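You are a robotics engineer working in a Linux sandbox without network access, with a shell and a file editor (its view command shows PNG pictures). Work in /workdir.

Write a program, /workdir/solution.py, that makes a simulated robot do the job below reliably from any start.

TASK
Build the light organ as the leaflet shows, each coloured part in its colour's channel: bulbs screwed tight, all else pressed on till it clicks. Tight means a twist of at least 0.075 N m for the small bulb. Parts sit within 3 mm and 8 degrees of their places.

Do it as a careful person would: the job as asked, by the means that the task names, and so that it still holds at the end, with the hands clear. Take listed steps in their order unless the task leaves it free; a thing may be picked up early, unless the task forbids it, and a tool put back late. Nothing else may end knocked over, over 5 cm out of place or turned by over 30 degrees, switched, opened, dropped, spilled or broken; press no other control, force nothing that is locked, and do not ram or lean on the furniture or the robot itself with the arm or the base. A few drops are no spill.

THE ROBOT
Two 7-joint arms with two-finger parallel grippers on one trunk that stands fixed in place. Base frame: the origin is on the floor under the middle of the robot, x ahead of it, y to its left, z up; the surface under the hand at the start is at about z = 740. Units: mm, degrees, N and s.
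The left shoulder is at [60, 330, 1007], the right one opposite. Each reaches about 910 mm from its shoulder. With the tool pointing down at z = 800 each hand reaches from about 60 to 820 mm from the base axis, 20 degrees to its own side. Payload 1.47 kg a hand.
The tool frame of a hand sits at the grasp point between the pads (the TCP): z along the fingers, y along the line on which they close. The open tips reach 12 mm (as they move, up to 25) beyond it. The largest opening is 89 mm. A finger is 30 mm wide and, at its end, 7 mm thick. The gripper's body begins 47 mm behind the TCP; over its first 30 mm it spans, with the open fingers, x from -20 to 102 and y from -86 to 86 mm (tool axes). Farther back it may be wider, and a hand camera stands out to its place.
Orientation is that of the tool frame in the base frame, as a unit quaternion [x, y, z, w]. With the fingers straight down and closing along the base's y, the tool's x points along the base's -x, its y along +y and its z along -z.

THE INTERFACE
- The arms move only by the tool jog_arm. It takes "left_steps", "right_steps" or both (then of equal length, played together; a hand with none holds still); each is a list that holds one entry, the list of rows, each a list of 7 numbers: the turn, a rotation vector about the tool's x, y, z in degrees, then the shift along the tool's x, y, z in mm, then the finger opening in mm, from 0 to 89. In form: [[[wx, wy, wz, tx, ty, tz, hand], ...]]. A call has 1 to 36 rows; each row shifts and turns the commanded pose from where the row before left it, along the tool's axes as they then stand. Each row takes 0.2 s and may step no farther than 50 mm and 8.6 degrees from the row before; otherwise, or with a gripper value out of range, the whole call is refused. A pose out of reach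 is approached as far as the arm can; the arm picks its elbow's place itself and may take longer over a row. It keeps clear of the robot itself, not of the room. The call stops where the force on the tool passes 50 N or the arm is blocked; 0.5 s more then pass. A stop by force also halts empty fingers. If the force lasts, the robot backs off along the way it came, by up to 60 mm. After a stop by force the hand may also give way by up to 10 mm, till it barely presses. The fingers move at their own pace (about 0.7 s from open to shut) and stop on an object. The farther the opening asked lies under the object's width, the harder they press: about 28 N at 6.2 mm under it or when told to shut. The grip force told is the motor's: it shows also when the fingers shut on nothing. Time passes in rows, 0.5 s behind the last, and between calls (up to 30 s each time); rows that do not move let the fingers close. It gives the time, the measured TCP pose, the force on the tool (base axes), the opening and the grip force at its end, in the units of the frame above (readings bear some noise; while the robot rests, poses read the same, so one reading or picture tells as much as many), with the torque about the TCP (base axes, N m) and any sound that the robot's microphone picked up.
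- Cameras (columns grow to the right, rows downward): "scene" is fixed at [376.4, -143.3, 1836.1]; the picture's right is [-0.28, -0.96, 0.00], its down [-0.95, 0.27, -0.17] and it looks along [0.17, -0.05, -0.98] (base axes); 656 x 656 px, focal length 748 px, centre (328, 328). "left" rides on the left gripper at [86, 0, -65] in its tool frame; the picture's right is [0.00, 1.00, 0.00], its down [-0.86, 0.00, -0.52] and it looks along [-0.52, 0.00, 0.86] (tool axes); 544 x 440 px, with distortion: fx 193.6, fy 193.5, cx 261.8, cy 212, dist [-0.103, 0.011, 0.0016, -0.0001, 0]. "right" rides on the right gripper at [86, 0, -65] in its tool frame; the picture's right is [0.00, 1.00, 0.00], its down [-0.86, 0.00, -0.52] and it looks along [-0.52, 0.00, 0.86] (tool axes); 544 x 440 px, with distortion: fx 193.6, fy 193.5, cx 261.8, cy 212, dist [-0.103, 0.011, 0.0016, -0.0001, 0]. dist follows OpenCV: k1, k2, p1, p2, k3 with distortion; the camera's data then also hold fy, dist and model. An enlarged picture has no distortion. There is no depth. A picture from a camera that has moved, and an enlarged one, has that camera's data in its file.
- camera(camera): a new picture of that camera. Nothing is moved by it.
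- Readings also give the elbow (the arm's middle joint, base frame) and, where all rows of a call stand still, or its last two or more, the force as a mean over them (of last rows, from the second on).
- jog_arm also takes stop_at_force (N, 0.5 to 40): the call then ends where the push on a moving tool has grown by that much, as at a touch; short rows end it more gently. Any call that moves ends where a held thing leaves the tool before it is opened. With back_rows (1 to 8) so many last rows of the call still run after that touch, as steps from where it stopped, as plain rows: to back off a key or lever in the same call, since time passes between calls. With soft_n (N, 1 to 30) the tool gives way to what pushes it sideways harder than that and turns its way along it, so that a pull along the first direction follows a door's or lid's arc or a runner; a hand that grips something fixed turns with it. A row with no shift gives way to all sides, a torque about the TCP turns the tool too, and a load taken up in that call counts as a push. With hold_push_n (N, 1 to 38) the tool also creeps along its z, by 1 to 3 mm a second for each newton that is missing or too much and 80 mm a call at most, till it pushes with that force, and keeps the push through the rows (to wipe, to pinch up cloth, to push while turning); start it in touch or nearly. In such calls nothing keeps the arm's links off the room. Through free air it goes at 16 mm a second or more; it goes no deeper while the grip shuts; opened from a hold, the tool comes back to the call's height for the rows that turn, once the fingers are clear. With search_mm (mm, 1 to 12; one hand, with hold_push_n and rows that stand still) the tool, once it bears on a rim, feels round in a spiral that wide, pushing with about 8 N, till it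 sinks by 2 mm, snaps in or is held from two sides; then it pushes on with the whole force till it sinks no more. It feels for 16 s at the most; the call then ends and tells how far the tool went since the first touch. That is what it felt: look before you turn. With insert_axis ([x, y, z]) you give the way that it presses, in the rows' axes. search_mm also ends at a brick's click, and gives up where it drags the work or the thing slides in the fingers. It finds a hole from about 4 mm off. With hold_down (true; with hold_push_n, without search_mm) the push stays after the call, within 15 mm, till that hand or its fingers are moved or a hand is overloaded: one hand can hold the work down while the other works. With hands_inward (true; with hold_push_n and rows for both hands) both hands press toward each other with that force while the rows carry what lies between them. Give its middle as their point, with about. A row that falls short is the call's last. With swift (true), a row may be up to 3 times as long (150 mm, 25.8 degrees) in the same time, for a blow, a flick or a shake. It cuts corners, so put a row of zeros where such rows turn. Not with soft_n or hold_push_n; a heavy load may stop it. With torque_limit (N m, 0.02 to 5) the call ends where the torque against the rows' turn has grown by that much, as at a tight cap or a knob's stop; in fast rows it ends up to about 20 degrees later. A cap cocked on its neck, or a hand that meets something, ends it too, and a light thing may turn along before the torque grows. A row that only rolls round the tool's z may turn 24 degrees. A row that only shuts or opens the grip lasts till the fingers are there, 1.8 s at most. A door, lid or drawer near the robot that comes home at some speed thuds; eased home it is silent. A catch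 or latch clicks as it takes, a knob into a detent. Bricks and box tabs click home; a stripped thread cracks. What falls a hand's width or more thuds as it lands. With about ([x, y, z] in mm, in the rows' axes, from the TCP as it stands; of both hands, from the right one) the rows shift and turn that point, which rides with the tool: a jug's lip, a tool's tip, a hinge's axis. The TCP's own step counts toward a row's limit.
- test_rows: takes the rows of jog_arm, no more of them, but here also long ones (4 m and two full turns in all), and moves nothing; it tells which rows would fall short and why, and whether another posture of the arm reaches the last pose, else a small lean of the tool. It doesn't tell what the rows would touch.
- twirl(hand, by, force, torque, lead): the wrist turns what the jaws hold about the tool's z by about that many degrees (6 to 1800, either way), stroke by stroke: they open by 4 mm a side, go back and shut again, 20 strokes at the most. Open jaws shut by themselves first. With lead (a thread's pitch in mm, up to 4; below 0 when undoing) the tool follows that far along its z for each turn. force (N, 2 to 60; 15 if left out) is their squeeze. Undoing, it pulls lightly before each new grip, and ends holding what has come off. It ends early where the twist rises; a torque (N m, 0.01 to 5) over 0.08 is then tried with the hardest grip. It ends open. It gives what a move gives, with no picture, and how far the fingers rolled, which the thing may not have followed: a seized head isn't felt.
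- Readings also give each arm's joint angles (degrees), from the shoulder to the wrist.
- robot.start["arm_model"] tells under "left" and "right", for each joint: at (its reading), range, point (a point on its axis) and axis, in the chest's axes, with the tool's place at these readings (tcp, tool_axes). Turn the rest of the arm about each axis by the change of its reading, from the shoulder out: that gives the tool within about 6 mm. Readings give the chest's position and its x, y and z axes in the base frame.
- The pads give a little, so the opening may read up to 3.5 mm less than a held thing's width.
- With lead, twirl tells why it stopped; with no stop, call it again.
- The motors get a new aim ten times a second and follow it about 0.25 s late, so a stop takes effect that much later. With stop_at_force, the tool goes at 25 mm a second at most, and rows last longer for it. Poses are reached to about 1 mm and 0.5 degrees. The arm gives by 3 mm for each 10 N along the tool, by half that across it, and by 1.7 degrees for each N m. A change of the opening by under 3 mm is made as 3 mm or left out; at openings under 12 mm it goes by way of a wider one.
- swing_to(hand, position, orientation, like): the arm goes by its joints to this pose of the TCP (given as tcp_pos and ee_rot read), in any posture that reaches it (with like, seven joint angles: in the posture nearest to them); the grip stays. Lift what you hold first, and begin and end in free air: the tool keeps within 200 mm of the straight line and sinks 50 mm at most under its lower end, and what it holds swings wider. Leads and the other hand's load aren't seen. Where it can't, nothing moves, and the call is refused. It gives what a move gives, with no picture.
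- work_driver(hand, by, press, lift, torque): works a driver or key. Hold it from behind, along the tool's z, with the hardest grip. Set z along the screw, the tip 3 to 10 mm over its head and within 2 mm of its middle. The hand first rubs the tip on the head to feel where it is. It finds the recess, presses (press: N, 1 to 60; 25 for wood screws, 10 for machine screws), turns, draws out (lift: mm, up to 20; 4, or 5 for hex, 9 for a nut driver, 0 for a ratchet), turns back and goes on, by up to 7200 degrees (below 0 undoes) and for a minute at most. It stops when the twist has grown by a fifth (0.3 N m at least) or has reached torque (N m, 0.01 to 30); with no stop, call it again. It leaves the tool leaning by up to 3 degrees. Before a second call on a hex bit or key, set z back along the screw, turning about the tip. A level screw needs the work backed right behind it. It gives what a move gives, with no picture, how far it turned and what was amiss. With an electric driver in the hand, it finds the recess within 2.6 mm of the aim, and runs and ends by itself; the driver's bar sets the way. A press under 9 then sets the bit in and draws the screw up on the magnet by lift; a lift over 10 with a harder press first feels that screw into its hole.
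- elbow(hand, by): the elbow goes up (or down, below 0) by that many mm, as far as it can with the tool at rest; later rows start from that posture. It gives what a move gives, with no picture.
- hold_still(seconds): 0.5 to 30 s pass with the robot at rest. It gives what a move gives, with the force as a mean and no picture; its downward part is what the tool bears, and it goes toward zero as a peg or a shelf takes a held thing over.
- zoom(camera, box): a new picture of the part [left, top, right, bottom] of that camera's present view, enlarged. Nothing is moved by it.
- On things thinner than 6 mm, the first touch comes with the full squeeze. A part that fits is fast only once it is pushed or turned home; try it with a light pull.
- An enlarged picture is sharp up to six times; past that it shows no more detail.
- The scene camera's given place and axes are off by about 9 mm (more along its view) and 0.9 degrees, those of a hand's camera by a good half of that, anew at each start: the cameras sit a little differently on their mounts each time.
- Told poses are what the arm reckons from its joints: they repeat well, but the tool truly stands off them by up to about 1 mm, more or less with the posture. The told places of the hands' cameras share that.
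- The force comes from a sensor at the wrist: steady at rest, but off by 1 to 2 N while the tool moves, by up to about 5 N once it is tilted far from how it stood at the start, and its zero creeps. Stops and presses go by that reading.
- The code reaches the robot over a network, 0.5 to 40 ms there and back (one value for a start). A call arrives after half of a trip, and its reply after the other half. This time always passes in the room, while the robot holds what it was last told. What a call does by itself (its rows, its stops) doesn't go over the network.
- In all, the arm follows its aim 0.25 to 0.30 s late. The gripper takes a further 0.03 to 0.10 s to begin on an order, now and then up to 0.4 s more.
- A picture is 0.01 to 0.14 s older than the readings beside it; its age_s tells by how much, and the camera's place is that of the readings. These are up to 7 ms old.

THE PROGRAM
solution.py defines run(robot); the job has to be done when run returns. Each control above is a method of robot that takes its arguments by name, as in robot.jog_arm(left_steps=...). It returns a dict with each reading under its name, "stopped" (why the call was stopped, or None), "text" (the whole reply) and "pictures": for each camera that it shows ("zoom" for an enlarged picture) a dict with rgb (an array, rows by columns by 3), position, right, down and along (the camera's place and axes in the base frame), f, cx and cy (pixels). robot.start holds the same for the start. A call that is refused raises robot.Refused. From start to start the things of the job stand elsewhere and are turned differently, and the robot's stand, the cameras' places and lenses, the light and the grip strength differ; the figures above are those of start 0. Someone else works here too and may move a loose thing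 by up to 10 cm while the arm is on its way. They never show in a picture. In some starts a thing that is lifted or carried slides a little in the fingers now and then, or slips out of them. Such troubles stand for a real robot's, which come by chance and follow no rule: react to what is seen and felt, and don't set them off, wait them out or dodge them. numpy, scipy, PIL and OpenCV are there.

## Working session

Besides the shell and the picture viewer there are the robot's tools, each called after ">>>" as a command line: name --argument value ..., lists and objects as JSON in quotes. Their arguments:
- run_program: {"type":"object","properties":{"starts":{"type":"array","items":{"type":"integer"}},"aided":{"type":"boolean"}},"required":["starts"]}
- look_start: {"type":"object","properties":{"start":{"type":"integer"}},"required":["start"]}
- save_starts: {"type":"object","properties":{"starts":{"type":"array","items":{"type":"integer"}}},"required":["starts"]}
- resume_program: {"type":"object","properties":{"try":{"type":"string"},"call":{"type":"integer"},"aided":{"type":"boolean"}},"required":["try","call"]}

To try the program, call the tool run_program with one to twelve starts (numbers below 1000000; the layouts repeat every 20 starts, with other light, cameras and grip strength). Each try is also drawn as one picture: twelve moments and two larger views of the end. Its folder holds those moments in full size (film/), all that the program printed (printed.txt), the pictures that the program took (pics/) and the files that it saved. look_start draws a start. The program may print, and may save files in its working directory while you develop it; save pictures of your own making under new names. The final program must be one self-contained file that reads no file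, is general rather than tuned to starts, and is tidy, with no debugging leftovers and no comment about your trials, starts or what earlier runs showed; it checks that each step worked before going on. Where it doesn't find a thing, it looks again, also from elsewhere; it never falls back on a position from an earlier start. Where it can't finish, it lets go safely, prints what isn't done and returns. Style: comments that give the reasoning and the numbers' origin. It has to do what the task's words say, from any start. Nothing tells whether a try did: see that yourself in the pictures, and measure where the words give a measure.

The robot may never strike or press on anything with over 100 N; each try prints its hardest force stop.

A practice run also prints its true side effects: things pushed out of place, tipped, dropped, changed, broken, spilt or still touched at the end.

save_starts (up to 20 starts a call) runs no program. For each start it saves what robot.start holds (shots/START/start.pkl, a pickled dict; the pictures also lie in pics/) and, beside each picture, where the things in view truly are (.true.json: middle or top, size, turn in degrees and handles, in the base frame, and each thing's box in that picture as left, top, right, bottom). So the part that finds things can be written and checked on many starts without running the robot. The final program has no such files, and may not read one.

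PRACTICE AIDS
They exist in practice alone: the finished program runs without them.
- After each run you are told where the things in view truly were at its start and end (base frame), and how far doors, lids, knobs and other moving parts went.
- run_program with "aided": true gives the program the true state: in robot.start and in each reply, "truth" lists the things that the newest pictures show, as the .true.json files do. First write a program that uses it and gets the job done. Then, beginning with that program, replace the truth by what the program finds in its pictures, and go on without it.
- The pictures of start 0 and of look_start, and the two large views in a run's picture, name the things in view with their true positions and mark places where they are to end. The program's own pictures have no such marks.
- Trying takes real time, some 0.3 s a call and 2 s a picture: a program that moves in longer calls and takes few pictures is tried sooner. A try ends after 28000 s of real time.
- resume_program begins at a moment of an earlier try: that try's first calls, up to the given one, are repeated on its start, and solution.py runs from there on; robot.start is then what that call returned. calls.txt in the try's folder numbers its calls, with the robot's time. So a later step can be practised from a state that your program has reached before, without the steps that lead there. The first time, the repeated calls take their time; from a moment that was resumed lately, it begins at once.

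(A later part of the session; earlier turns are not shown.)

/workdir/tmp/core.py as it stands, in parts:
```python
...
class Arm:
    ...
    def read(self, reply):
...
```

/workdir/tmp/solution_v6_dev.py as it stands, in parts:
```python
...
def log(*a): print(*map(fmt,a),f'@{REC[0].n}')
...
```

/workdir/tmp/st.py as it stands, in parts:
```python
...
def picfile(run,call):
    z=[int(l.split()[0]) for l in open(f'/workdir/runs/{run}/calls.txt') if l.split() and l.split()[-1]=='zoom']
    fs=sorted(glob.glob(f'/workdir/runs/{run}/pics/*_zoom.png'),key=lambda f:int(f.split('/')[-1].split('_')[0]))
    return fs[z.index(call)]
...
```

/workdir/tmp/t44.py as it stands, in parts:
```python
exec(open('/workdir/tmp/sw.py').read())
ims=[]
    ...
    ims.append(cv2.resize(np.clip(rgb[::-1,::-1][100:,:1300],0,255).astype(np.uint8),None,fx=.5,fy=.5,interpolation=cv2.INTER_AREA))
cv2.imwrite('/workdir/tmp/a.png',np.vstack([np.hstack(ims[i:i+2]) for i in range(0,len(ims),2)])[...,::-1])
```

>>> run_program --starts '[20,21,23,24,26,27,29,33]'

```text
start 20: the program ran to its end; ended at 5110 s after 3142 calls; force stops 0; side effects: none; picture: runs/031_start20/film.png
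truly, at the start (base frame, mm): light organ base middle [400.0, -249.0, 761.0], turned -162.0 degrees; red filter card middle [398.0, -439.0, 745.0], turned -60.0 degrees; cartridge fuse middle [765.0, -236.0, 745.0], turned 71.0 degrees; lamp relay middle [461.0, -52.0, 748.0], turned 87.0 degrees; red fader cap middle [791.0, -313.0, 747.0], turned -89.0 degrees; small bulb middle [690.0, -128.0, 753.0], turned -99.0 degrees; red lamp dome middle [617.0, -291.0, 765.0], turned -44.0 degrees; yellow filter card middle [704.0, -197.0, 745.0], turned 173.0 degrees; cartridge fuse middle [533.0, 45.0, 745.0], turned -134.0 degrees; lamp relay middle [768.0, 53.0, 748.0], turned 80.0 degrees; yellow fader cap middle [476.0, -493.0, 747.0], turned 161.0 degrees; small bulb middle [741.0, -34.0, 753.0], turned -108.0 degrees; yellow lamp dome middle [761.0, -404.0, 765.0], turned -56.0 degrees; blue filter card middle [704.0, -272.0, 745.0], turned 36.0 degrees; cartridge fuse middle [595.0, 6.0, 745.0], turned -84.0 degrees; lamp relay middle [385.0, 81.0, 748.0], turned -157.0 degrees
truly, at the end (base frame, mm): light organ base middle [401.0, -254.0, 761.0], turned -162.0 degrees; red filter card middle [466.0, -192.0, 787.0], turned 20.0 degrees; cartridge fuse middle [325.0, -255.0, 773.0], turned 18.0 degrees; lamp relay middle [331.0, -219.0, 772.0], turned 18.0 degrees; red fader cap middle [435.0, -186.0, 780.0], turned -162.0 degrees; small bulb middle [348.0, -323.0, 792.0], turned 115.0 degrees; red lamp dome middle [485.0, -277.0, 796.0], turned 13.0 degrees; yellow filter card middle [403.0, -259.0, 786.0], turned 19.0 degrees; cartridge fuse middle [462.0, -209.0, 773.0], turned -162.0 degrees; lamp relay middle [467.0, -174.0, 772.0], turned 19.0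 degrees; yellow fader cap middle [366.0, -209.0, 780.0], turned -161.0 degrees; small bulb middle [485.0, -277.0, 792.0], turned -141.0 degrees; yellow lamp dome middle [417.0, -300.0, 796.0], turned 8.0 degrees; blue filter card middle [335.0, -282.0, 786.0], turned 19.0 degrees; cartridge fuse middle [393.0, -232.0, 773.0], turned -162.0 degrees; lamp relay middle [399.0, -196.0, 772.0], turned -161.0 degrees

start 21: the program ran to its end; ended at 3714 s after 2119 calls; force stops 0; side effects: none; picture: runs/031_start21/film.png
truly, at the start (base frame, mm): light organ base middle [583.0, -336.0, 761.0], turned -92.0 degrees; red filter card middle [667.0, -504.0, 745.0], turned -4.0 degrees; cartridge fuse middle [466.0, 14.0, 745.0], turned 40.0 degrees; lamp relay middle [570.0, -26.0, 748.0], turned -95.0 degrees; red fader cap middle [783.0, -489.0, 747.0], turned -158.0 degrees; small bulb middle [766.0, -370.0, 753.0], turned -67.0 degrees; red lamp dome middle [720.0, -255.0, 765.0], turned 177.0 degrees; yellow filter card middle [645.0, -728.0, 745.0], turned 167.0 degrees; cartridge fuse middle [599.0, -81.0, 745.0], turned 82.0 degrees; lamp relay middle [457.0, -228.0, 748.0], turned -140.0 degrees; yellow fader cap middle [491.0, -600.0, 747.0], turned 177.0 degrees; small bulb middle [510.0, -50.0, 753.0], turned 102.0 degrees; yellow lamp dome middle [758.0, -613.0, 765.0], turned 152.0 degrees; blue filter card middle [441.0, -486.0, 745.0], turned -8.0 degrees; cartridge fuse middle [397.0, -383.0, 745.0], turned 85.0 degrees; lamp relay middle [701.0, -361.0, 748.0], turned -78.0 degrees
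truly, at the end (base frame, mm): light organ base middle [583.0, -336.0, 761.0], turned -92.0 degrees; red filter card middle [590.0, -265.0, 786.0], turned 88.0 degrees; cartridge fuse middle [561.0, -264.0, 773.0], turned 88.0 degrees; lamp relay middle [525.0, -390.0, 772.0], turned -92.0 degrees; red fader cap middle [530.0, -281.0, 780.0], turned -92.0 degrees; small bulb middle [633.0, -266.0, 791.0], turned -100.0 degrees; red lamp dome middle [633.0, -266.0, 796.0], turned 76.0 degrees; yellow filter card middle [587.0, -336.0, 786.0], turned 88.0 degrees; cartridge fuse middle [559.0, -335.0, 773.0], turned 88.0 degrees; lamp relay middle [530.0, -246.0, 772.0], turned 88.0 degrees; yellow fader cap middle [528.0, -353.0, 780.0], turned 88.0 degrees; small bulb middle [631.0, -338.0, 792.0], turned 19.0 degrees; yellow lamp dome middle [631.0, -338.0, 796.0], turned -36.0 degrees; blue filter card middle [585.0, -408.0, 786.0], turned 88.0 degrees; cartridge fuse middle [556.0, -408.0, 773.0], turned -92.0 degrees; lamp relay middle [527.0, -318.0, 772.0], turned 88.0 degrees

start 23: the program ran to its end; ended at 7180 s after 4440 calls; force stops 0; side effects: none; picture: runs/031_start23/film.png
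truly, at the start (base frame, mm): light organ base middle [578.0, -240.0, 761.0], turned -90.0 degrees; red filter card middle [740.0, -299.0, 745.0], turned -118.0 degrees; cartridge fuse middle [709.0, -229.0, 745.0], turned 139.0 degrees; lamp relay middle [487.0, 91.0, 748.0], turned -28.0 degrees; red fader cap middle [870.0, -506.0, 747.0], turned 43.0 degrees; small bulb middle [392.0, -190.0, 753.0], turned -114.0 degrees; red lamp dome middle [703.0, -423.0, 765.0], turned -101.0 degrees; yellow filter card middle [682.0, -510.0, 745.0], turned 109.0 degrees; cartridge fuse middle [567.0, 57.0, 745.0], turned 10.0 degrees; lamp relay middle [341.0, -143.0, 748.0], turned 67.0 degrees; yellow fader cap middle [774.0, -484.0, 747.0], turned -34.0 degrees; small bulb middle [424.0, -104.0, 753.0], turned 33.0 degrees; yellow lamp dome middle [582.0, -588.0, 765.0], turned 67.0 degrees; blue filter card middle [453.0, -440.0, 745.0], turned 124.0 degrees; cartridge fuse middle [453.0, -303.0, 745.0], turned -89.0 degrees; lamp relay middle [519.0, 2.0, 748.0], turned 90.0 degrees
truly, at the end (base frame, mm): light organ base middle [579.0, -238.0, 761.0], turned -91.0 degrees; red filter card middle [585.0, -166.0, 786.0], turned 90.0 degrees; cartridge fuse middle [556.0, -165.0, 773.0], turned 89.0 degrees; lamp relay middle [523.0, -221.0, 772.0], turned -91.0 degrees; red fader cap middle [526.0, -184.0, 780.0], turned 89.0 degrees; small bulb middle [627.0, -238.0, 791.0], turned -83.0 degrees; red lamp dome middle [628.0, -166.0, 796.0], turned -163.0 degrees; yellow filter card middle [566.0, -158.0, 778.0], turned 89.0 degrees; cartridge fuse middle [555.0, -238.0, 773.0], turned -91.0 degrees; lamp relay middle [524.0, -149.0, 772.0], turned 90.0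 degrees; yellow fader cap middle [525.0, -256.0, 780.0], turned -91.0 degrees; small bulb middle [626.0, -310.0, 792.0], turned -67.0 degrees; yellow lamp dome middle [627.0, -238.0, 796.0], turned 84.0 degrees; blue filter card middle [583.0, -310.0, 786.0], turned 89.0 degrees; cartridge fuse middle [554.0, -310.0, 773.0], turned -91.0 degrees; lamp relay middle [525.0, -151.0, 792.0], turned -89.0 degrees

start 24: the program ran to its end; ended at 5096 s after 3079 calls; force stops 0; side effects: va valve1 tipped; va valve1 was pushed out of place; picture: runs/031_start24/film.png
truly, at the start (base frame, mm): light organ base middle [470.0, -212.0, 761.0], turned 179.0 degrees; red filter card middle [758.0, -185.0, 745.0], turned -114.0 degrees; cartridge fuse middle [470.0, -376.0, 745.0], turned 162.0 degrees; lamp relay middle [835.0, 38.0, 748.0], turned 144.0 degrees; red fader cap middle [423.0, -339.0, 747.0], turned -99.0 degrees; small bulb middle [778.0, -254.0, 753.0], turned -39.0 degrees; red lamp dome middle [727.0, -388.0, 765.0], turned 170.0 degrees; yellow filter card middle [564.0, -398.0, 748.0], turned -118.0 degrees; cartridge fuse middle [718.0, -99.0, 745.0], turned 162.0 degrees; lamp relay middle [500.0, 65.0, 748.0], turned -94.0 degrees; yellow fader cap middle [474.0, -575.0, 747.0], turned -21.0 degrees; small bulb middle [646.0, -127.0, 753.0], turned -135.0 degrees; yellow lamp dome middle [717.0, -613.0, 765.0], turned -172.0 degrees; blue filter card middle [366.0, -471.0, 745.0], turned -152.0 degrees; cartridge fuse middle [632.0, -349.0, 745.0], turned -123.0 degrees; lamp relay middle [630.0, -298.0, 748.0], turned -3.0 degrees
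truly, at the end (base frame, mm): light organ base middle [469.0, -215.0, 761.0], turned 179.0 degrees; red filter card middle [541.0, -222.0, 787.0], turned -1.0 degrees; cartridge fuse middle [470.0, -191.0, 773.0], turned 179.0 degrees; lamp relay middle [487.0, -159.0, 772.0], turned -2.0 degrees; red fader cap middle [524.0, -162.0, 780.0], turned 178.0 degrees; red lamp dome middle [540.0, -265.0, 796.0], turned 172.0 degrees; yellow filter card middle [469.0, -220.0, 786.0], turned -1.0 degrees; cartridge fuse middle [542.0, -193.0, 773.0], turned 179.0 degrees; lamp relay middle [415.0, -157.0, 772.0], turned -2.0 degrees; yellow fader cap middle [452.0, -160.0, 780.0], turned -2.0 degrees; small bulb middle [468.0, -263.0, 792.0], turned 21.0 degrees; yellow lamp dome middle [468.0, -263.0, 796.0], turned 171.0 degrees; blue filter card middle [397.0, -218.0, 786.0], turned -1.0 degrees; cartridge fuse middle [397.0, -189.0, 773.0], turned -1.0 degrees; lamp relay middle [559.0, -161.0, 772.0], turned -1.0 degrees; blue fader cap middle [380.0, -159.0, 780.0], turned -2.0 degrees

start 26: the program ran to its end; ended at 6539 s after 4046 calls; force stops 9, the hardest at 53 N; side effects: none; picture: runs/031_start26/film.png
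truly, at the start (base frame, mm): light organ base middle [576.0, -251.0, 761.0], turned 0.0 degrees; red filter card middle [608.0, -527.0, 745.0], turned 157.0 degrees; cartridge fuse middle [527.0, -135.0, 745.0], turned 0.0 degrees; lamp relay middle [443.0, 79.0, 748.0], turned 166.0 degrees; red fader cap middle [787.0, -511.0, 747.0], turned 44.0 degrees; small bulb middle [358.0, -198.0, 753.0], turned 85.0 degrees; red lamp dome middle [504.0, -564.0, 765.0], turned 94.0 degrees; yellow filter card middle [767.0, -377.0, 745.0], turned 19.0 degrees; cartridge fuse middle [505.0, 93.0, 745.0], turned 96.0 degrees; lamp relay middle [420.0, -57.0, 748.0], turned -168.0 degrees; yellow fader cap middle [406.0, -484.0, 747.0], turned 136.0 degrees; small bulb middle [584.0, 3.0, 753.0], turned 84.0 degrees; yellow lamp dome middle [707.0, -539.0, 765.0], turned -135.0 degrees; blue filter card middle [332.0, -375.0, 745.0], turned -69.0 degrees; cartridge fuse middle [439.0, 28.0, 745.0], turned -36.0 degrees; lamp relay middle [703.0, 21.0, 748.0], turned -103.0 degrees
truly, at the end (base frame, mm): light organ base middle [574.0, -248.0, 761.0], turned 0.0 degrees; red filter card middle [513.0, -243.0, 793.0], turned 0.0 degrees; cartridge fuse middle [646.0, -273.0, 773.0], turned 0.0 degrees; lamp relay middle [630.0, -305.0, 772.0], turned 0.0 degrees; red fader cap middle [521.0, -302.0, 780.0], turned 0.0 degrees; small bulb middle [647.0, -201.0, 792.0], turned -17.0 degrees; red lamp dome middle [503.0, -200.0, 796.0], turned -163.0 degrees; yellow filter card middle [574.0, -243.0, 786.0], turned 0.0 degrees; cartridge fuse middle [574.0, -272.0, 773.0], turned 180.0 degrees; lamp relay middle [486.0, -304.0, 772.0], turned 0.0 degrees; yellow fader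 cap middle [593.0, -302.0, 780.0], turned 180.0 degrees; small bulb middle [503.0, -200.0, 792.0], turned 10.0 degrees; yellow lamp dome middle [418.0, -21.0, 773.0], turned 90.0 degrees; blue filter card middle [646.0, -244.0, 787.0], turned 0.0 degrees; cartridge fuse middle [502.0, -272.0, 773.0], turned 0.0 degrees; lamp relay middle [558.0, -304.0, 772.0], turned 0.0 degrees

start 27: the program ran to its end; ended at 4784 s after 2811 calls; force stops 1, the hardest at 50 N; side effects: none; picture: runs/031_start27/film.png
truly, at the start (base frame, mm): light organ base middle [628.0, -214.0, 761.0], turned -174.0 degrees; red filter card middle [356.0, -439.0, 745.0], turned -67.0 degrees; cartridge fuse middle [400.0, -109.0, 745.0], turned 104.0 degrees; lamp relay middle [391.0, -37.0, 748.0], turned 73.0 degrees; red fader cap middle [662.0, -452.0, 747.0], turned -77.0 degrees; small bulb middle [772.0, -58.0, 753.0], turned -48.0 degrees; red lamp dome middle [666.0, -387.0, 773.0], turned -87.0 degrees; yellow filter card middle [463.0, -212.0, 745.0], turned 72.0 degrees; cartridge fuse middle [524.0, 31.0, 745.0], turned 46.0 degrees; lamp relay middle [591.0, -16.0, 748.0], turned 19.0 degrees; yellow fader cap middle [455.0, -432.0, 747.0], turned -81.0 degrees; small bulb middle [750.0, 6.0, 753.0], turned -38.0 degrees; yellow lamp dome middle [740.0, -511.0, 765.0], turned 107.0 degrees; blue filter card middle [417.0, -293.0, 745.0], turned -38.0 degrees; cartridge fuse middle [775.0, 84.0, 745.0], turned -162.0 degrees; lamp relay middle [460.0, -133.0, 748.0], turned -149.0 degrees
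truly, at the end (base frame, mm): light organ base middle [626.0, -213.0, 761.0], turned -172.0 degrees; red filter card middle [698.0, -208.0, 786.0], turned 8.0 degrees; cartridge fuse middle [551.0, -199.0, 773.0], turned -172.0 degrees; lamp relay middle [563.0, -165.0, 772.0], turned 8.0 degrees; red fader cap middle [671.0, -152.0, 780.0], turned 7.0 degrees; small bulb middle [704.0, -251.0, 792.0], turned -174.0 degrees; red lamp dome middle [704.0, -251.0, 796.0], turned -152.0 degrees; yellow filter card middle [627.0, -218.0, 786.0], turned 8.0 degrees; cartridge fuse middle [622.0, -190.0, 773.0], turned -172.0 degrees; lamp relay middle [705.0, -146.0, 773.0], turned 8.0 degrees; yellow fader cap middle [686.0, -147.0, 772.0], turned 3.0 degrees; small bulb middle [561.0, -271.0, 792.0], turned 55.0 degrees; yellow lamp dome middle [633.0, -261.0, 796.0], turned -3.0 degrees; blue filter card middle [555.0, -228.0, 786.0], turned 8.0 degrees; cartridge fuse middle [694.0, -180.0, 773.0], turned -172.0 degrees; lamp relay middle [634.0, -156.0, 772.0], turned 8.0 degrees

start 29: the program ran to its end; ended at 5158 s after 3090 calls; force stops 0; side effects: none; picture: runs/031_start29/film.png
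truly, at the start (base frame, mm): light organ base middle [439.0, -244.0, 761.0], turned -167.0 degrees; red filter card middle [680.0, -148.0, 745.0], turned 177.0 degrees; cartridge fuse middle [488.0, 115.0, 745.0], turned 67.0 degrees; lamp relay middle [422.0, -8.0, 748.0], turned -178.0 degrees; red fader cap middle [632.0, -290.0, 747.0], turned -33.0 degrees; small bulb middle [665.0, 106.0, 753.0], turned 95.0 degrees; red lamp dome middle [712.0, -539.0, 765.0], turned 146.0 degrees; yellow filter card middle [706.0, -363.0, 745.0], turned -150.0 degrees; cartridge fuse middle [361.0, -87.0, 745.0], turned -28.0 degrees; lamp relay middle [716.0, -6.0, 748.0], turned 110.0 degrees; yellow fader cap middle [441.0, -382.0, 747.0], turned 39.0 degrees; small bulb middle [426.0, -68.0, 753.0], turned -171.0 degrees; yellow lamp dome middle [812.0, -508.0, 765.0], turned 75.0 degrees; blue filter card middle [730.0, -283.0, 745.0], turned 59.0 degrees; cartridge fuse middle [590.0, 46.0, 745.0], turned -38.0 degrees; lamp relay middle [735.0, -63.0, 748.0], turned -145.0 degrees
truly, at the end (base frame, mm): light organ base middle [436.0, -244.0, 761.0], turned -169.0 degrees; red filter card middle [507.0, -234.0, 786.0], turned 11.0 degrees; cartridge fuse middle [360.0, -235.0, 773.0], turned -169.0 degrees; lamp relay middle [440.0, -186.0, 772.0], turned 11.0 degrees; red fader cap middle [477.0, -181.0, 780.0], turned 12.0 degrees; small bulb middle [516.0, -277.0, 791.0], turned 180.0 degrees; red lamp dome middle [516.0, -277.0, 796.0], turned -123.0 degrees; yellow filter card middle [466.0, -259.0, 783.0], turned 1.0 degrees; cartridge fuse middle [431.0, -221.0, 773.0], turned 11.0 degrees; lamp relay middle [511.0, -172.0, 772.0], turned 11.0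 degrees; yellow fader cap middle [406.0, -195.0, 780.0], turned 11.0 degrees; small bulb middle [445.0, -291.0, 792.0], turned -162.0 degrees; yellow lamp dome middle [445.0, -291.0, 796.0], turned -70.0 degrees; blue filter card middle [366.0, -263.0, 786.0], turned 11.0 degrees; cartridge fuse middle [501.0, -206.0, 773.0], turned 11.0 degrees; lamp relay middle [370.0, -200.0, 772.0], turned -169.0 degrees

start 33: the program ran to its end; ended at 5596 s after 3401 calls; force stops 1, the hardest at 52 N; side effects: none; picture: runs/031_start33/film.png
truly, at the start (base frame, mm): light organ base middle [555.0, -310.0, 761.0], turned -91.0 degrees; red filter card middle [633.0, -686.0, 745.0], turned 156.0 degrees; cartridge fuse middle [530.0, -43.0, 745.0], turned 52.0 degrees; lamp relay middle [669.0, -195.0, 748.0], turned 166.0 degrees; red fader cap middle [300.0, -470.0, 747.0], turned 23.0 degrees; small bulb middle [735.0, -152.0, 753.0], turned 77.0 degrees; red lamp dome middle [819.0, -576.0, 765.0], turned -124.0 degrees; yellow filter card middle [417.0, -639.0, 745.0], turned -6.0 degrees; cartridge fuse middle [776.0, 0.0, 745.0], turned 167.0 degrees; lamp relay middle [689.0, -240.0, 748.0], turned 173.0 degrees; yellow fader cap middle [752.0, -239.0, 747.0], turned -87.0 degrees; small bulb middle [764.0, -338.0, 753.0], turned 104.0 degrees; yellow lamp dome middle [696.0, -451.0, 765.0], turned -72.0 degrees; blue filter card middle [697.0, -365.0, 745.0], turned 151.0 degrees; cartridge fuse middle [450.0, -110.0, 745.0], turned -123.0 degrees; lamp relay middle [352.0, -102.0, 748.0], turned -83.0 degrees
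truly, at the end (base frame, mm): light organ base middle [553.0, -309.0, 761.0], turned -91.0 degrees; red filter card middle [559.0, -237.0, 786.0], turned 89.0 degrees; cartridge fuse middle [528.0, -380.0, 773.0], turned 89.0 degrees; lamp relay middle [498.0, -291.0, 772.0], turned 89.0 degrees; red fader cap middle [500.0, -254.0, 780.0], turned -91.0 degrees; small bulb middle [603.0, -238.0, 792.0], turned -45.0 degrees; red lamp dome middle [603.0, -238.0, 796.0], turned 101.0 degrees; yellow filter card middle [558.0, -309.0, 786.0], turned 89.0 degrees; cartridge fuse middle [531.0, -236.0, 773.0], turned 89.0 degrees; lamp relay middle [496.0, -363.0, 772.0], turned -91.0 degrees; yellow fader cap middle [499.0, -326.0, 780.0], turned -91.0 degrees; small bulb middle [600.0, -382.0, 792.0], turned -52.0 degrees; yellow lamp dome middle [601.0, -310.0, 796.0], turned 82.0 degrees; blue filter card middle [556.0, -381.0, 786.0], turned 89.0 degrees; cartridge fuse middle [529.0, -308.0, 773.0], turned -91.0 degrees; lamp relay middle [499.0, -219.0, 772.0], turned 89.0 degrees
```

```bash
cd /workdir; for d in runs/031_start*; do echo "== $d"; grep -E "^The |While|Stopped|AGAIN|NOT HOME|Traceback|Error|MISSING|ROUND|NO SWING" $d/log.txt | sed -e 's/ of the / /; s/ channel//; s/on board.*//' | cut -c1-130; done
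```

```text
== runs/031_start20
The fuse red: INJECTED rack at [ 522. -441.  841.] 
  NO SWING left [202.3 -170.0 1036.1] @92
  ROUND -7.19 1.64 19.67 18.83 @141
The relay yellow: INJECTED rack at [ 519. -448.  839.] 
The fader cap yellow: INJECTED rack at [ 560. -388.  850.] 
  NO SWING left [202.3 -170.0 1036.1] @710
  ROUND 37.11 -49.23 17 0 @764
The fader cap yellow: the fingers closed to 0.0 mm instead of 16
The bulb yellow: INJECTED base at [ 493. -244.  884.] 
  NO SWING left [202.3 -170.0 1036.1] @1108
The bulb blue: it is not where it seemed to be
The bulb blue: it is not where it was
The bulb blue: the fingers closed to 37.5 mm instead of 26
  NO SWING left [202.3 -170.0 1036.1] @1356
The bulb blue: the fingers closed to 0.0 mm instead of 26
  ROUND 21.88 -1.59 3.13 2.79 @1476
The filter card red: INJECTED seat at [ 469. -233.  833.] 
  NO SWING left [202.3 -170.0 1036.1] @1637
The filter card red: it is nowhere to be seen
  NO SWING left [202.3 -170.0 1036.1] @1805
The filter card red: it is nowhere to be seen
The filter card red: it is nowhere to be seen
  NO SWING left [202.3 -170.0 1036.1] @1975
The filter card red: it is nowhere to be seen
  NO SWING left [202.3 -170.0 1036.1] @2143
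The filter card red: it is nowhere to be seen
The filter card red: it is nowhere to be seen
  NO SWING left [202.3 -170.0 1036.1] @2313
The filter card red: it is nowhere to be seen
  AGAIN @2589
The dome blue: INJECTED base at [ 366. -314.  905.] 
  NO SWING left [202.3 -170.0 1036.1] @2788
The dome blue: it has slipped out of the fingers
The dome blue: it has slipped out of the fingers
  NO SWING left [202.3 -170.0 1036.1] @2976
MISSING [('filter card', 0)]
== runs/031_start21
The fuse blue: INJECTED base at [ 515. -440.  855.] 
  NO SWING left [202.3 -170.0 1036.1] @177
  ROUND 76.01 -1.8 20.5 18.83 @226
The relay yellow: INJECTED seat at [ 526. -319.  795.] 
  NO SWING right [120.0 -660.0 960.0] @511
  NO SWING left [202.3 -170.0 1036.1] @512
The fader cap yellow: INJECTED seat at [ 527. -355.  850.] 
  ROUND 15.4 2.79 2.5 1.5 @839
The bulb yellow: INJECTED base at [ 638. -349.  883.] 
  NO SWING left [202.3 -170.0 1036.1] @1126
The bulb blue: it is not where it seemed to be
The filter card blue: it has slipped out of the fingers
The filter card blue: INJECTED base at [ 559. -357.  902.] 
  NO SWING left [202.3 -170.0 1036.1] @1599
The dome yellow: INJECTED base at [ 605. -293.  905.] 
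  NO SWING left [202.3 -170.0 1036.1] @1928
MISSING []
== runs/031_start23
The fuse red: INJECTED seat at [ 554. -169.  816.] 
  NO SWING left [202.3 -170.0 1036.1] @95
  NO SWING right [599.0 -281.8 919.0] @143
The fuse red: the fingers closed to 42.1 mm instead of 38
The fuse red: the fingers closed to 14.4 mm instead of 10
The relay red: INJECTED seat at [ 522. -153.  794.] 
  AGAIN @587
  AGAIN @598
  AGAIN @610
The relay red: it does not go into its seat
The relay red: the right arm fell short by 4 mm: None
  NO SWING left [202.3 -170.0 1036.1] @729
The relay red: it met something over its seat
The relay red: the fingers have caught something that is fast
The relay red: it met something over its seat
  NO SWING left [202.3 -170.0 1036.1] @984
The relay red: it met something over its seat
The relay red: it met something over its seat
  NO SWING left [202.3 -170.0 1036.1] @1275
The relay blue: it is nowhere to be seen
The relay blue: it is nowhere to be seen
  NO SWING left [202.3 -170.0 1036.1] @1445
The relay blue: it is out of reach
  NO SWING left [202.3 -170.0 1036.1] @1613
The relay blue: it is nowhere to be seen
The relay blue: it is nowhere to be seen
  NO SWING left [202.3 -170.0 1036.1] @1783
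The relay blue: it is nowhere to be seen
The relay blue: it is nowhere to be seen
The relay blue: it is nowhere to be seen
  NO SWING left [202.3 -170.0 1036.1] @2123
The fader cap red: the right arm fell short by 52 mm: None
  NO SWING right [120.0 -660.0 960.0] @2264
The fader cap blue: INJECTED base at [ 595. -228.  865.] 
The bulb yellow: INJECTED rack at [ 614. -438.  869.] 
The bulb blue: it has slipped out of the fingers
The filter card yellow: INJECTED base at [ 567. -163.  902.] 
  NO SWING left [202.3 -170.0 1036.1] @3001
The filter card yellow: it is not where it seemed to be
  NO SWING left [202.3 -170.0 1036.1] @3172
The filter card yellow: it is not where it seemed to be
The filter card yellow: it is not where it was
  NO SWING left [202.3 -170.0 1036.1] @3351
The filter card yellow: it is not where it seemed to be
The filter card yellow: the fingers have caught something that is fast
  NO SWING left [202.3 -170.0 1036.1] @3536
The filter card yellow: it is not where it seemed to be
  NO SWING left [202.3 -170.0 1036.1] @3707
The filter card yellow: it is not where it seemed to be
The dome red: INJECTED seat at [ 628. -167.  815.] 
The dome red: the fingers have caught something that is fast
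  NO SWING left [202.3 -170.0 1036.1] @4000
The dome red: the fingers have caught something that is fast
The dome red: the fingers have caught something that is fast
MISSING [('relay', 0), ('relay', 2), ('filter card', 1)]
== runs/031_start24
The fuse blue: INJECTED base at [ 468. -199.  856.] 
  NO SWING left [202.3 -170.0 1036.1] @165
The relay red: INJECTED base at [ 387. -220.  855.] 
  NO SWING left [202.3 -170.0 1036.1] @420
The relay red: the fingers closed to 0.0 mm instead of 19
The fader cap blue: INJECTED base at [ 466. -189.  864.] 
  NO SWING left [202.3 -170.0 1036.1] @915
The bulb red: INJECTED base at [ 523. -261.  884.] 
The bulb blue: it is not where it seemed to be
The bulb blue: it is not where it seemed to be
The bulb blue: it is not where it seemed to be
The bulb blue: the fingers have caught something that is fast
The bulb blue: it is not where it seemed to be
The bulb blue: it is not where it seemed to be
The bulb blue: it is not where it was
The bulb blue: it is not where it seemed to be
The filter card red: it is not where it was
The filter card yellow: INJECTED base at [ 485. -215.  902.] 
The dome blue: INJECTED seat at [ 396. -263.  859.] 
  NO SWING left [202.3 -170.0 1036.1] @2992
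MISSING [('bulb', 2)]
== runs/031_start26
The fuse red: INJECTED seat at [ 505. -275.  795.] 
  NO SWING left [202.3 -170.0 1036.1] @95
The fuse red: the fingers closed to 13.9 mm instead of 10
The relay yellow: INJECTED seat at [ 561. -306.  839.] 
  NO SWING left [202.3 -170.0 1036.1] @500
The fader cap yellow: INJECTED base at [ 488. -211.  864.] 
  ROUND -7.68 98.04 3.5 0.5 @863
  NO SWING left [202.3 -170.0 1036.1] @896
The bulb yellow: it has slipped out of the fingers
The bulb yellow: it met something over its seat
The bulb yellow: it met something over its seat
  NO SWING left [202.3 -170.0 1036.1] @1328
The bulb yellow: the fingers have caught something that is fast
The bulb yellow: it met something over its seat
The bulb yellow: it met something over its seat
  NO SWING left [202.3 -170.0 1036.1] @1562
The bulb yellow: it met something over its seat
The bulb yellow: it met something over its seat
The filter card red: INJECTED seat at [ 502. -243.  811.] 
  NO SWING left [202.3 -170.0 1036.1] @1854
The filter card red: the fingers closed to 0.0 mm instead of 52
The filter card red: it is nowhere to be seen
  NO SWING left [202.3 -170.0 1036.1] @2036
The filter card red: it is nowhere to be seen
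  NO SWING left [202.3 -170.0 1036.1] @2204
The filter card red: it is nowhere to be seen
The filter card red: it is nowhere to be seen
  NO SWING left [202.3 -170.0 1036.1] @2374
The filter card red: it is nowhere to be seen
  NO SWING left [202.3 -170.0 1036.1] @2542
The filter card red: it is nowhere to be seen
The dome red: INJECTED base at [ 568. -168.  905.] 
  NOT HOME @3006
The dome yellow: it did not go home
  NO SWING left [202.3 -170.0 1036.1] @3029
  NOT HOME @3135
The dome yellow: it did not go home
  NOT HOME @3257
The dome yellow: it did not go home
  NOT HOME @3387
The dome yellow: it did not go home
  NO SWING left [202.3 -170.0 1036.1] @3411
  NOT HOME @3517
The dome yellow: it did not go home
  NOT HOME @3645
The dome yellow: it did not go home
  NOT HOME @3774
The dome yellow: it did not go home
  NO SWING left [202.3 -170.0 1036.1] @3797
  NOT HOME @3901
The dome yellow: it did not go home
MISSING [('bulb', 1), ('filter card', 0), ('dome', 1)]
== runs/031_start27
The fuse red: INJECTED base at [ 563. -247.  855.] 
  NO SWING left [202.3 -170.0 1036.1] @91
The relay yellow: INJECTED seat at [ 637. -155.  794.] 
The relay yellow: the fingers closed to 23.9 mm instead of 16
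  NO SWING left [202.3 -170.0 1036.1] @518
The relay yellow: the right arm fell short by 7 mm: None
The relay yellow: the right arm fell short by 1 mm: stopped in row 3 (right hand): the force on the tool passed its limit at 50 N 
  NO SWING left [202.3 -170.0 1036.1] @786
The fader cap yellow: INJECTED base at [ 693. -173.  864.] 
The fader cap yellow: the fingers have caught something that is fast
The fader cap yellow: the fingers closed to 0.0 mm instead of 28
  NO SWING left [242.3 -100.0 1036.1] @1266
  ROUND -78.08 -97.36 7.5 7 @1315
The fader cap yellow: it is not where it seemed to be
  NO SWING left [202.3 -170.0 1036.1] @1326
  ROUND 23.03 97.41 7.5 6.5 @1431
The fader cap yellow: it is not where it seemed to be
The fader cap yellow: it is not where it seemed to be
  ROUND -81.35 -48.02 7 6.5 @1666
The fader cap yellow: it is not where it seemed to be
  NO SWING left [202.3 -170.0 1036.1] @1677
The fader cap yellow: it is not where it seemed to be
The bulb blue: INJECTED rack at [654. -26. 868.] 
  NO SWING left [202.3 -170.0 1036.1] @2044
  ROUND 2.07 -0.09 2.15 1.98 @2093
  AGAIN @2198
The filter card yellow: INJECTED base at [ 709. -251.  902.] 
The dome blue: INJECTED rack at [675. -12. 860.] 
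  NO SWING left [202.3 -170.0 1036.1] @2696
MISSING [('fader cap', 1)]
== runs/031_start29
The fuse yellow: INJECTED rack at [ 528. -420.  840.] 
  NO SWING left [202.3 -170.0 1036.1] @132
  ROUND -79.9 4.3 16.08 11.22 @215
The relay red: the fingers closed to 0.0 mm instead of 19
  NO SWING right [120.0 -660.0 960.0] @330
The relay red: INJECTED base at [ 495. -250.  854.] 
The fader cap red: INJECTED rack at [541. -53. 849.] 
The bulb blue: INJECTED rack at [ 542. -413.  869.] 
The filter card yellow: it has slipped out of the fingers
The filter card yellow: INJECTED base at [ 433. -285.  902.] 
The filter card yellow: it is nowhere to be seen
The filter card yellow: it is not where it seemed to be
The filter card yellow: it is nowhere to be seen
The filter card yellow: it is nowhere to be seen
The filter card yellow: it is not where it seemed to be
  NO SWING left [202.3 -170.0 1036.1] @1963
The filter card yellow: it is not where it seemed to be
The dome red: INJECTED seat at [ 517. -276.  860.] 
The dome yellow: it has slipped out of the fingers
The dome yellow: it has slipped out of the fingers
The dome yellow: it is nowhere to be seen
The dome yellow: it is nowhere to be seen
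The dome yellow: it is nowhere to be seen
  NO SWING left [202.3 -170.0 1036.1] @2874
MISSING [('filter card', 1)]
== runs/031_start33
The fuse yellow: INJECTED base at [ 578. -311.  856.] 
  NO SWING left [202.3 -170.0 1036.1] @142
The fuse yellow: the fingers closed to 0.0 mm instead of 17
The fuse yellow: the fingers closed to 0.0 mm instead of 10
  NO SWING left [202.3 -170.0 1036.1] @381
  ROUND 59.7 -111.22 22.67 12.58 @430
The fuse blue: it has slipped out of the fingers
The fuse blue: it is not where it seemed to be
  NO SWING left [202.3 -170.0 1036.1] @569
The fuse blue: the fingers closed to 20.3 mm instead of 11
The fuse blue: it is not where it seemed to be
The fuse blue: it is not where it seemed to be
  NO SWING left [202.3 -170.0 1036.1] @927
The fuse blue: the fingers closed to 0.0 mm instead of 15
The fuse blue: the left arm was stopped: stopped (left hand): the force on the tool passed its limit at 52 N (the readings are fro
The relay red: INJECTED rack at [ 531. -444.  840.] 
  NO SWING left [202.3 -170.0 1036.1] @1209
The fader cap red: INJECTED base at [ 609. -315.  865.] 
  ROUND -7.29 48.36 3 0.5 @1595
The bulb red: INJECTED seat at [ 602. -237.  844.] 
  NO SWING left [202.3 -170.0 1036.1] @1798
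The bulb red: it is not where it was
The filter card blue: INJECTED base at [ 607. -209.  901.] 
The dome blue: INJECTED base at [ 559. -271.  905.] 
  NO SWING left [202.3 -170.0 1036.1] @2551
The dome blue: it is nowhere to be seen
The dome blue: it is nowhere to be seen
The dome blue: it is nowhere to be seen
  NO SWING left [202.3 -170.0 1036.1] @2891
The dome blue: it is nowhere to be seen
  NO SWING left [202.3 -170.0 1036.1] @3059
The dome blue: it is nowhere to be seen
The dome blue: it is nowhere to be seen
  NO SWING left [202.3 -170.0 1036.1] @3229
The dome blue: it is nowhere to be seen
MISSING [('dome', 2)]
```

```bash
cd /workdir && cat > tmp/ends.py <<'E'
# montage: for run:call, the zoom picture nearest before that call
exec(open('/workdir/tmp/sw.py').read())
ims=[]
for a in sys.argv[1:]:
    run,call=a.split(':'); f=picfile(run,int(call)); im=cv2.imread(f); h,w=im.shape[:2]; k=430/max(h,w)
    im=cv2.resize(im,None,fx=k,fy=k,interpolation=cv2.INTER_AREA); im=np.pad(im,((0,430-im.shape[0]),(0,430-im.shape[1]),(0,0)))[:360]
    cv2.putText(im,a[4:],(3,16),0,0.55,(255,255,255)); ims.append(im)
ims+=[ims[0]*0]*(-len(ims)%3 if len(ims)>3 else 0)
cv2.imwrite('/workdir/tmp/a.png',np.vstack([np.hstack(ims[i:i+3]) for i in range(0,len(ims),3)]))
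E
awk '/^bulb 1/{c++} c>=1' runs/031_start26/log.txt | grep -v "NO SWING" | head -42 | cut -c1-190
```

```text
bulb 1 t=1919.4 @1105
  candidates 734,-166:0.99 349,-199:0.88 540,192:0.59 @1107
  fetch right 0 skew 0 play 5 clash 0 @1109
  load l by r 0.84 [-0.6 -0.0 -0.6] [-0.0 -0.7 -0.0] @1132
  load r by l 0.69 [0.3 0.0 0.3] [-0.0 0.7 -0.0] @1139
  load r by r 0.38 [-0.9 -0.4 -0.4] [0.8 0.4 -0.0] @1140
  [1145 jog_arm t=2001.2] stopped in row 3 (right hand): the held thing left the tool; the commanded pose is now the measured one
The bulb of the yellow channel: it has slipped out of the fingers
  SETBACK  @1145
  sweep 24 @1204
  survey 1 [0.9 0.9 0.3] @1204
bulb 1 t=2072.4 @1204
  candidates 350,-199:0.87 600,136:0.57 723,150:0.25 @1210
  load l by r 0.99 [1.4 0.0 -0.6] [-0.0 -1.7 0.0] @1221
  load r by l 0.68 [1.2 0.0 -1.1] [-0.0 -0.1 -0.0] @1228
  load r by r 0.28 [-0.8 -0.4 -0.6] [0.7 0.7 -0.0] @1229
  board 1 [-1.1 -0.9 -0.3] 0.05 @1233
The bulb of the yellow channel: it met something over its seat
  SETBACK  @1234
  sweep 24 @1299
  survey 1 [0.7 -1.2 0.7] @1299
bulb 1 t=2235.4 @1299
  candidates 419,-20:1.00 601,136:0.49 723,152:0.79 @1299
  load r by l 0.71 [1.1 0.0 -1.2] [-0.0 0.5 -0.0] @1308
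  load r by r 0.45 [-1.1 -0.3 -0.5] [0.5 0.4 -0.0] @1309
  board 1 [-0.7 1.1 -0.3] -0.02 @1312
The bulb of the yellow channel: it met something over its seat
  SETBACK  @1313
  sweep 23 @1376
  survey 0.97 [0.0 -1.1 0.4] @1376
bulb 1 t=2367.6 @1376
  candidates 419,-21:1.00 540,193:0.57 540,137:0.50 577,-203:0.60L @1382
  fetch right 0 skew 0 play 5 clash 0 @1383
The bulb of the yellow channel: the fingers have caught something that is fast
  SETBACK  @1388
  sweep 24 @1448
  survey 0.98 [-1.4 4.2 0.7] @1448
bulb 1 t=2489.6 @1448
  candidates 420,-21:1.00 600,137:0.54 723,150:0.23 575,-201:0.36L @1454
  load r by l 0.62 [0.9 0.0 -1.2] [-0.0 -0.1 -0.0] @1464
  load r by r 0.25 [-1.0 -0.5 -0.5] [0.7 0.6 -0.0] @1465
  board 0.96 [-0.2 -0.5 -0.2] 0.01 @1468
```

```bash
cd /workdir && python3 tmp/ends.py 031_start26:1233 031_start26:1206 031_start26:1209 031_start26:1468 031_start26:1378 031_start26:1381
```

```text
(no output)
```

View /workdir/tmp/a.png

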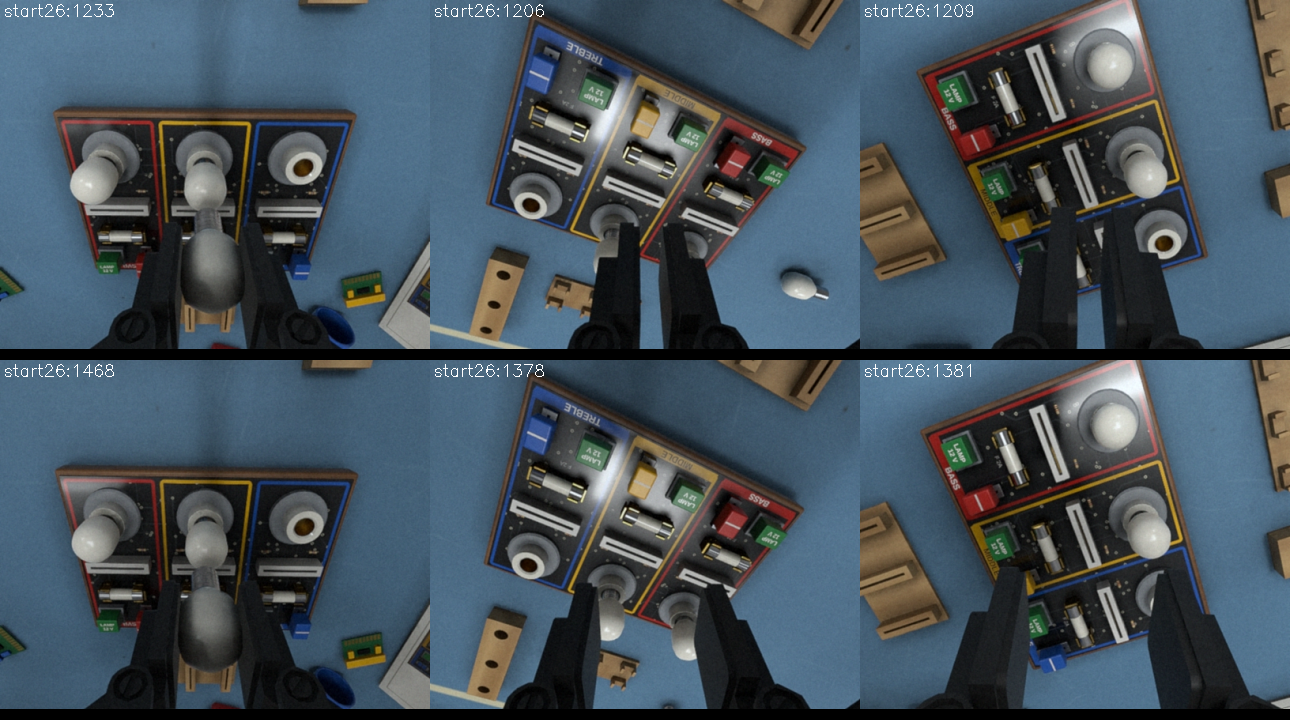

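```bash
cd /workdir && python3 - <<'E'
import glob,re,collections
runs=collections.Counter(); 
for f in sorted(glob.glob('runs/0[1-3]*_start*/log.txt')):
    L=open(f).read().splitlines(); r=f.split('/')[1]
    if len(L)<150: continue
    runs[r[:3]]+=1
    for i,l in enumerate(L):
        if l.startswith('The ') and 'slipped' in l:
            prev=[x for x in L[max(0,i-4):i] if not x.startswith('  [')][-1].strip()
            n=re.findall(r'@(\d+)',' '.join(L[i:i+2])); p=re.findall(r'@(\d+)',prev)
            nxt=[x for x in L[i+1:] if x.startswith('The ') or re.match(r'^(fuse|relay|fader cap|bulb|filter card|dome) \d',x)][:2]
            print(r,l[4:l.index(' channel')].replace(' of the',''),'| after:',prev[:22],'+',int(n[0])-int(p[0]) if n and p else '?','|',nxt[-1][-34:] if nxt and nxt[-1].startswith('The') else 'ok')
print(runs)
E
```

```text
017_start0 fader cap yellow | after: touched 15.11 @950 + 3 | ow channel: it is not where it was
017_start0 filter card blue | after: fetch left 0 skew 20 p + 7 | left arm fell short by 29 mm: None
017_start12 filter card yellow | after: fetch left 0 skew -35  + 4 | ow channel: it is not where it was
017_start18 filter card red | after: fetch right 0 skew 0 p + 5 | ok
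017_start19 filter card blue | after: fetch right 30 skew 20 + 5 |  it has slipped out of the fingers
017_start19 filter card blue | after: fetch right 10 skew 0  + 17 | .  902.] on board [105. -78. 140.]
017_start7 fader cap yellow | after: load r by r 0.69 [1.5  + 2 | ok
017_start7 fader cap blue | after: load r by r 0.8 [1.1 - + 2 | ok
017_start7 filter card blue | after: fetch right 0 skew 0 p + 8 | .  902.] on board [-45.  15. 140.]
018_start27 relay yellow | after: NOT HOME @312 + 3 | rs closed to 23.9 mm instead of 18
018_start27 filter card red | after: fetch right 0 skew 0 p + 21 | ok
018_start29 dome yellow | after: fetch right 20 skew 0  + 4 | ok
019_start35 filter card red | after: fetch right 0 skew 0 p + 7 | ok
019_start36 filter card yellow | after: fetch right 0 skew 0 p + 20 | ok
019_start37 fader cap red | after: fetch right 10 skew 0  + 18 | ok
019_start37 filter card red | after: fetch right 0 skew 0 p + 20 | ers closed to 0.0 mm instead of 44
026_start1011 fader cap red | after: marks [([1, -1, 0], 0. + 9 | ok
026_start1011 filter card red | after: fetch right 0 skew 0 p + 20 |  it has slipped out of the fingers
026_start1011 filter card red | after: load r by r 0.78 [-0.1 + 2 | ok
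031_start20 dome blue | after: fetch right 0 skew 0 p + 4 |  it has slipped out of the fingers
031_start20 dome blue | after: fetch right 0 skew 0 p + 4 | ok
031_start21 filter card blue | after: fetch right 0 skew 0 p + 22 | .  902.] on board [ 22. -22. 140.]
031_start23 bulb blue | after: touched 8.84 @2763 + 3 | ok
031_start26 bulb yellow | after: load r by r 0.38 [-0.9 + 5 | el: it met something over its seat
031_start29 filter card yellow | after: fetch right 0 skew 0 p + 19 | .  902.] on board [ 12.  41. 140.]
031_start29 dome yellow | after: fetch right 20 skew 0  + 4 |  it has slipped out of the fingers
031_start29 dome yellow | after: held False [0.6 3.5] 2 + 4 |  channel: it is nowhere to be seen
031_start33 fuse blue | after: fetch right 20 skew 0  + 5 | l: it is not where it seemed to be
Counter({'015': 12, '018': 12, '019': 12, '016': 11, '026': 9, '031': 8, '017': 6, '011': 3, '014': 3, '010': 1, '027': 1})
```

```bash
cd /workdir && awk '/^bulb 2/{c++} c>=1 && c<=8' runs/031_start24/log.txt | grep -E "candidates|fetch|touched|^  \[|^The " | head -24 | cut -c1-170; echo; grep -B7 -A2 "dome of the yellow channel: it has slipped" runs/031_start29/log.txt | tail -10 | cut -c1-170; python3 tmp/ends.py 031_start33:$(grep -E " zoom" runs/031_start33/calls.txt | awk '$1>2600 && $1<2612{print $1}' | tail -1) 031_start33:$(grep -E " zoom" runs/031_start33/calls.txt | awk '$1>2600 && $1<2612{print $1}' | tail -2| head -1)
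```

```text
  candidates 721,145:0.71 599,139:0.36 @1220
  fetch right 40 skew 0 play 5 clash 0 @1231
  candidates 539,192:0.59 597,137:0.36 @1349
The bulb of the blue channel: it is not where it seemed to be
  candidates 597,135:0.44 @1468
The bulb of the blue channel: it is not where it seemed to be
  candidates 539,191:0.59 596,143:0.06 @1536
The bulb of the blue channel: it is not where it seemed to be
  candidates 598,139:0.12 484,-239:0.50L @1603
  fetch left 40 skew 0 play 5 clash 1 @1604
The bulb of the blue channel: the fingers have caught something that is fast
  candidates 539,192:0.52 597,138:0.08 @1725
The bulb of the blue channel: it is not where it seemed to be
  candidates 597,135:0.13 @1842
The bulb of the blue channel: it is not where it seemed to be
  candidates 598,139:-0.13 986,-18:-0.05 577,-397:0.26 959,-22:-0.15 @1960
The bulb of the blue channel: it is not where it was
  candidates 539,192:0.47 597,137:-0.15 @2080
The bulb of the blue channel: it is not where it seemed to be
  candidates 757,-186:0.84 @2141
  fetch right 10 skew 0 play 5 clash 0 @2143
  fetch left 0 skew 0 play 5 clash 0 @2158
The filter card of the red channel: it is not where it was
  candidates 441,-7:0.79 @2231

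  board 0.9 [-0.0 -0.2 -0.0] -0.01 @2501
  load r by r 0.46 [-0.3 0.3 0.2] [-0.2 -0.6 -0.0] @2502
   over [-1.1 0.4] 43.14 [0.0 0.0 0.0] @2506
   light [0.8 -0.9] 37.54 [0.9 -1.2 6.7] @2512
   search [-0.0 4.0] 30.34 [-4.2 13.8 -15.5] @2516
   held False [0.6 3.5] 29.75 [-1.0 1.3 0.0] @2519
  [2523 jog_arm t=4339.8] stopped in row 3 (right hand): the held thing left the tool; the commanded pose is now the measured one
The dome of the yellow channel: it has slipped out of the fingers
  SETBACK  @2523
  sweep 24 @2582
```

```bash
cd /workdir && python3 - <<'E'
import cv2,numpy as np
ims=[cv2.imread(f'runs/031_start{s}/film.png')[600:1000,120:520] for s in (33,24,29)]
cv2.imwrite('tmp/a.png',np.hstack(ims))
E
```

```text
(no output)
```

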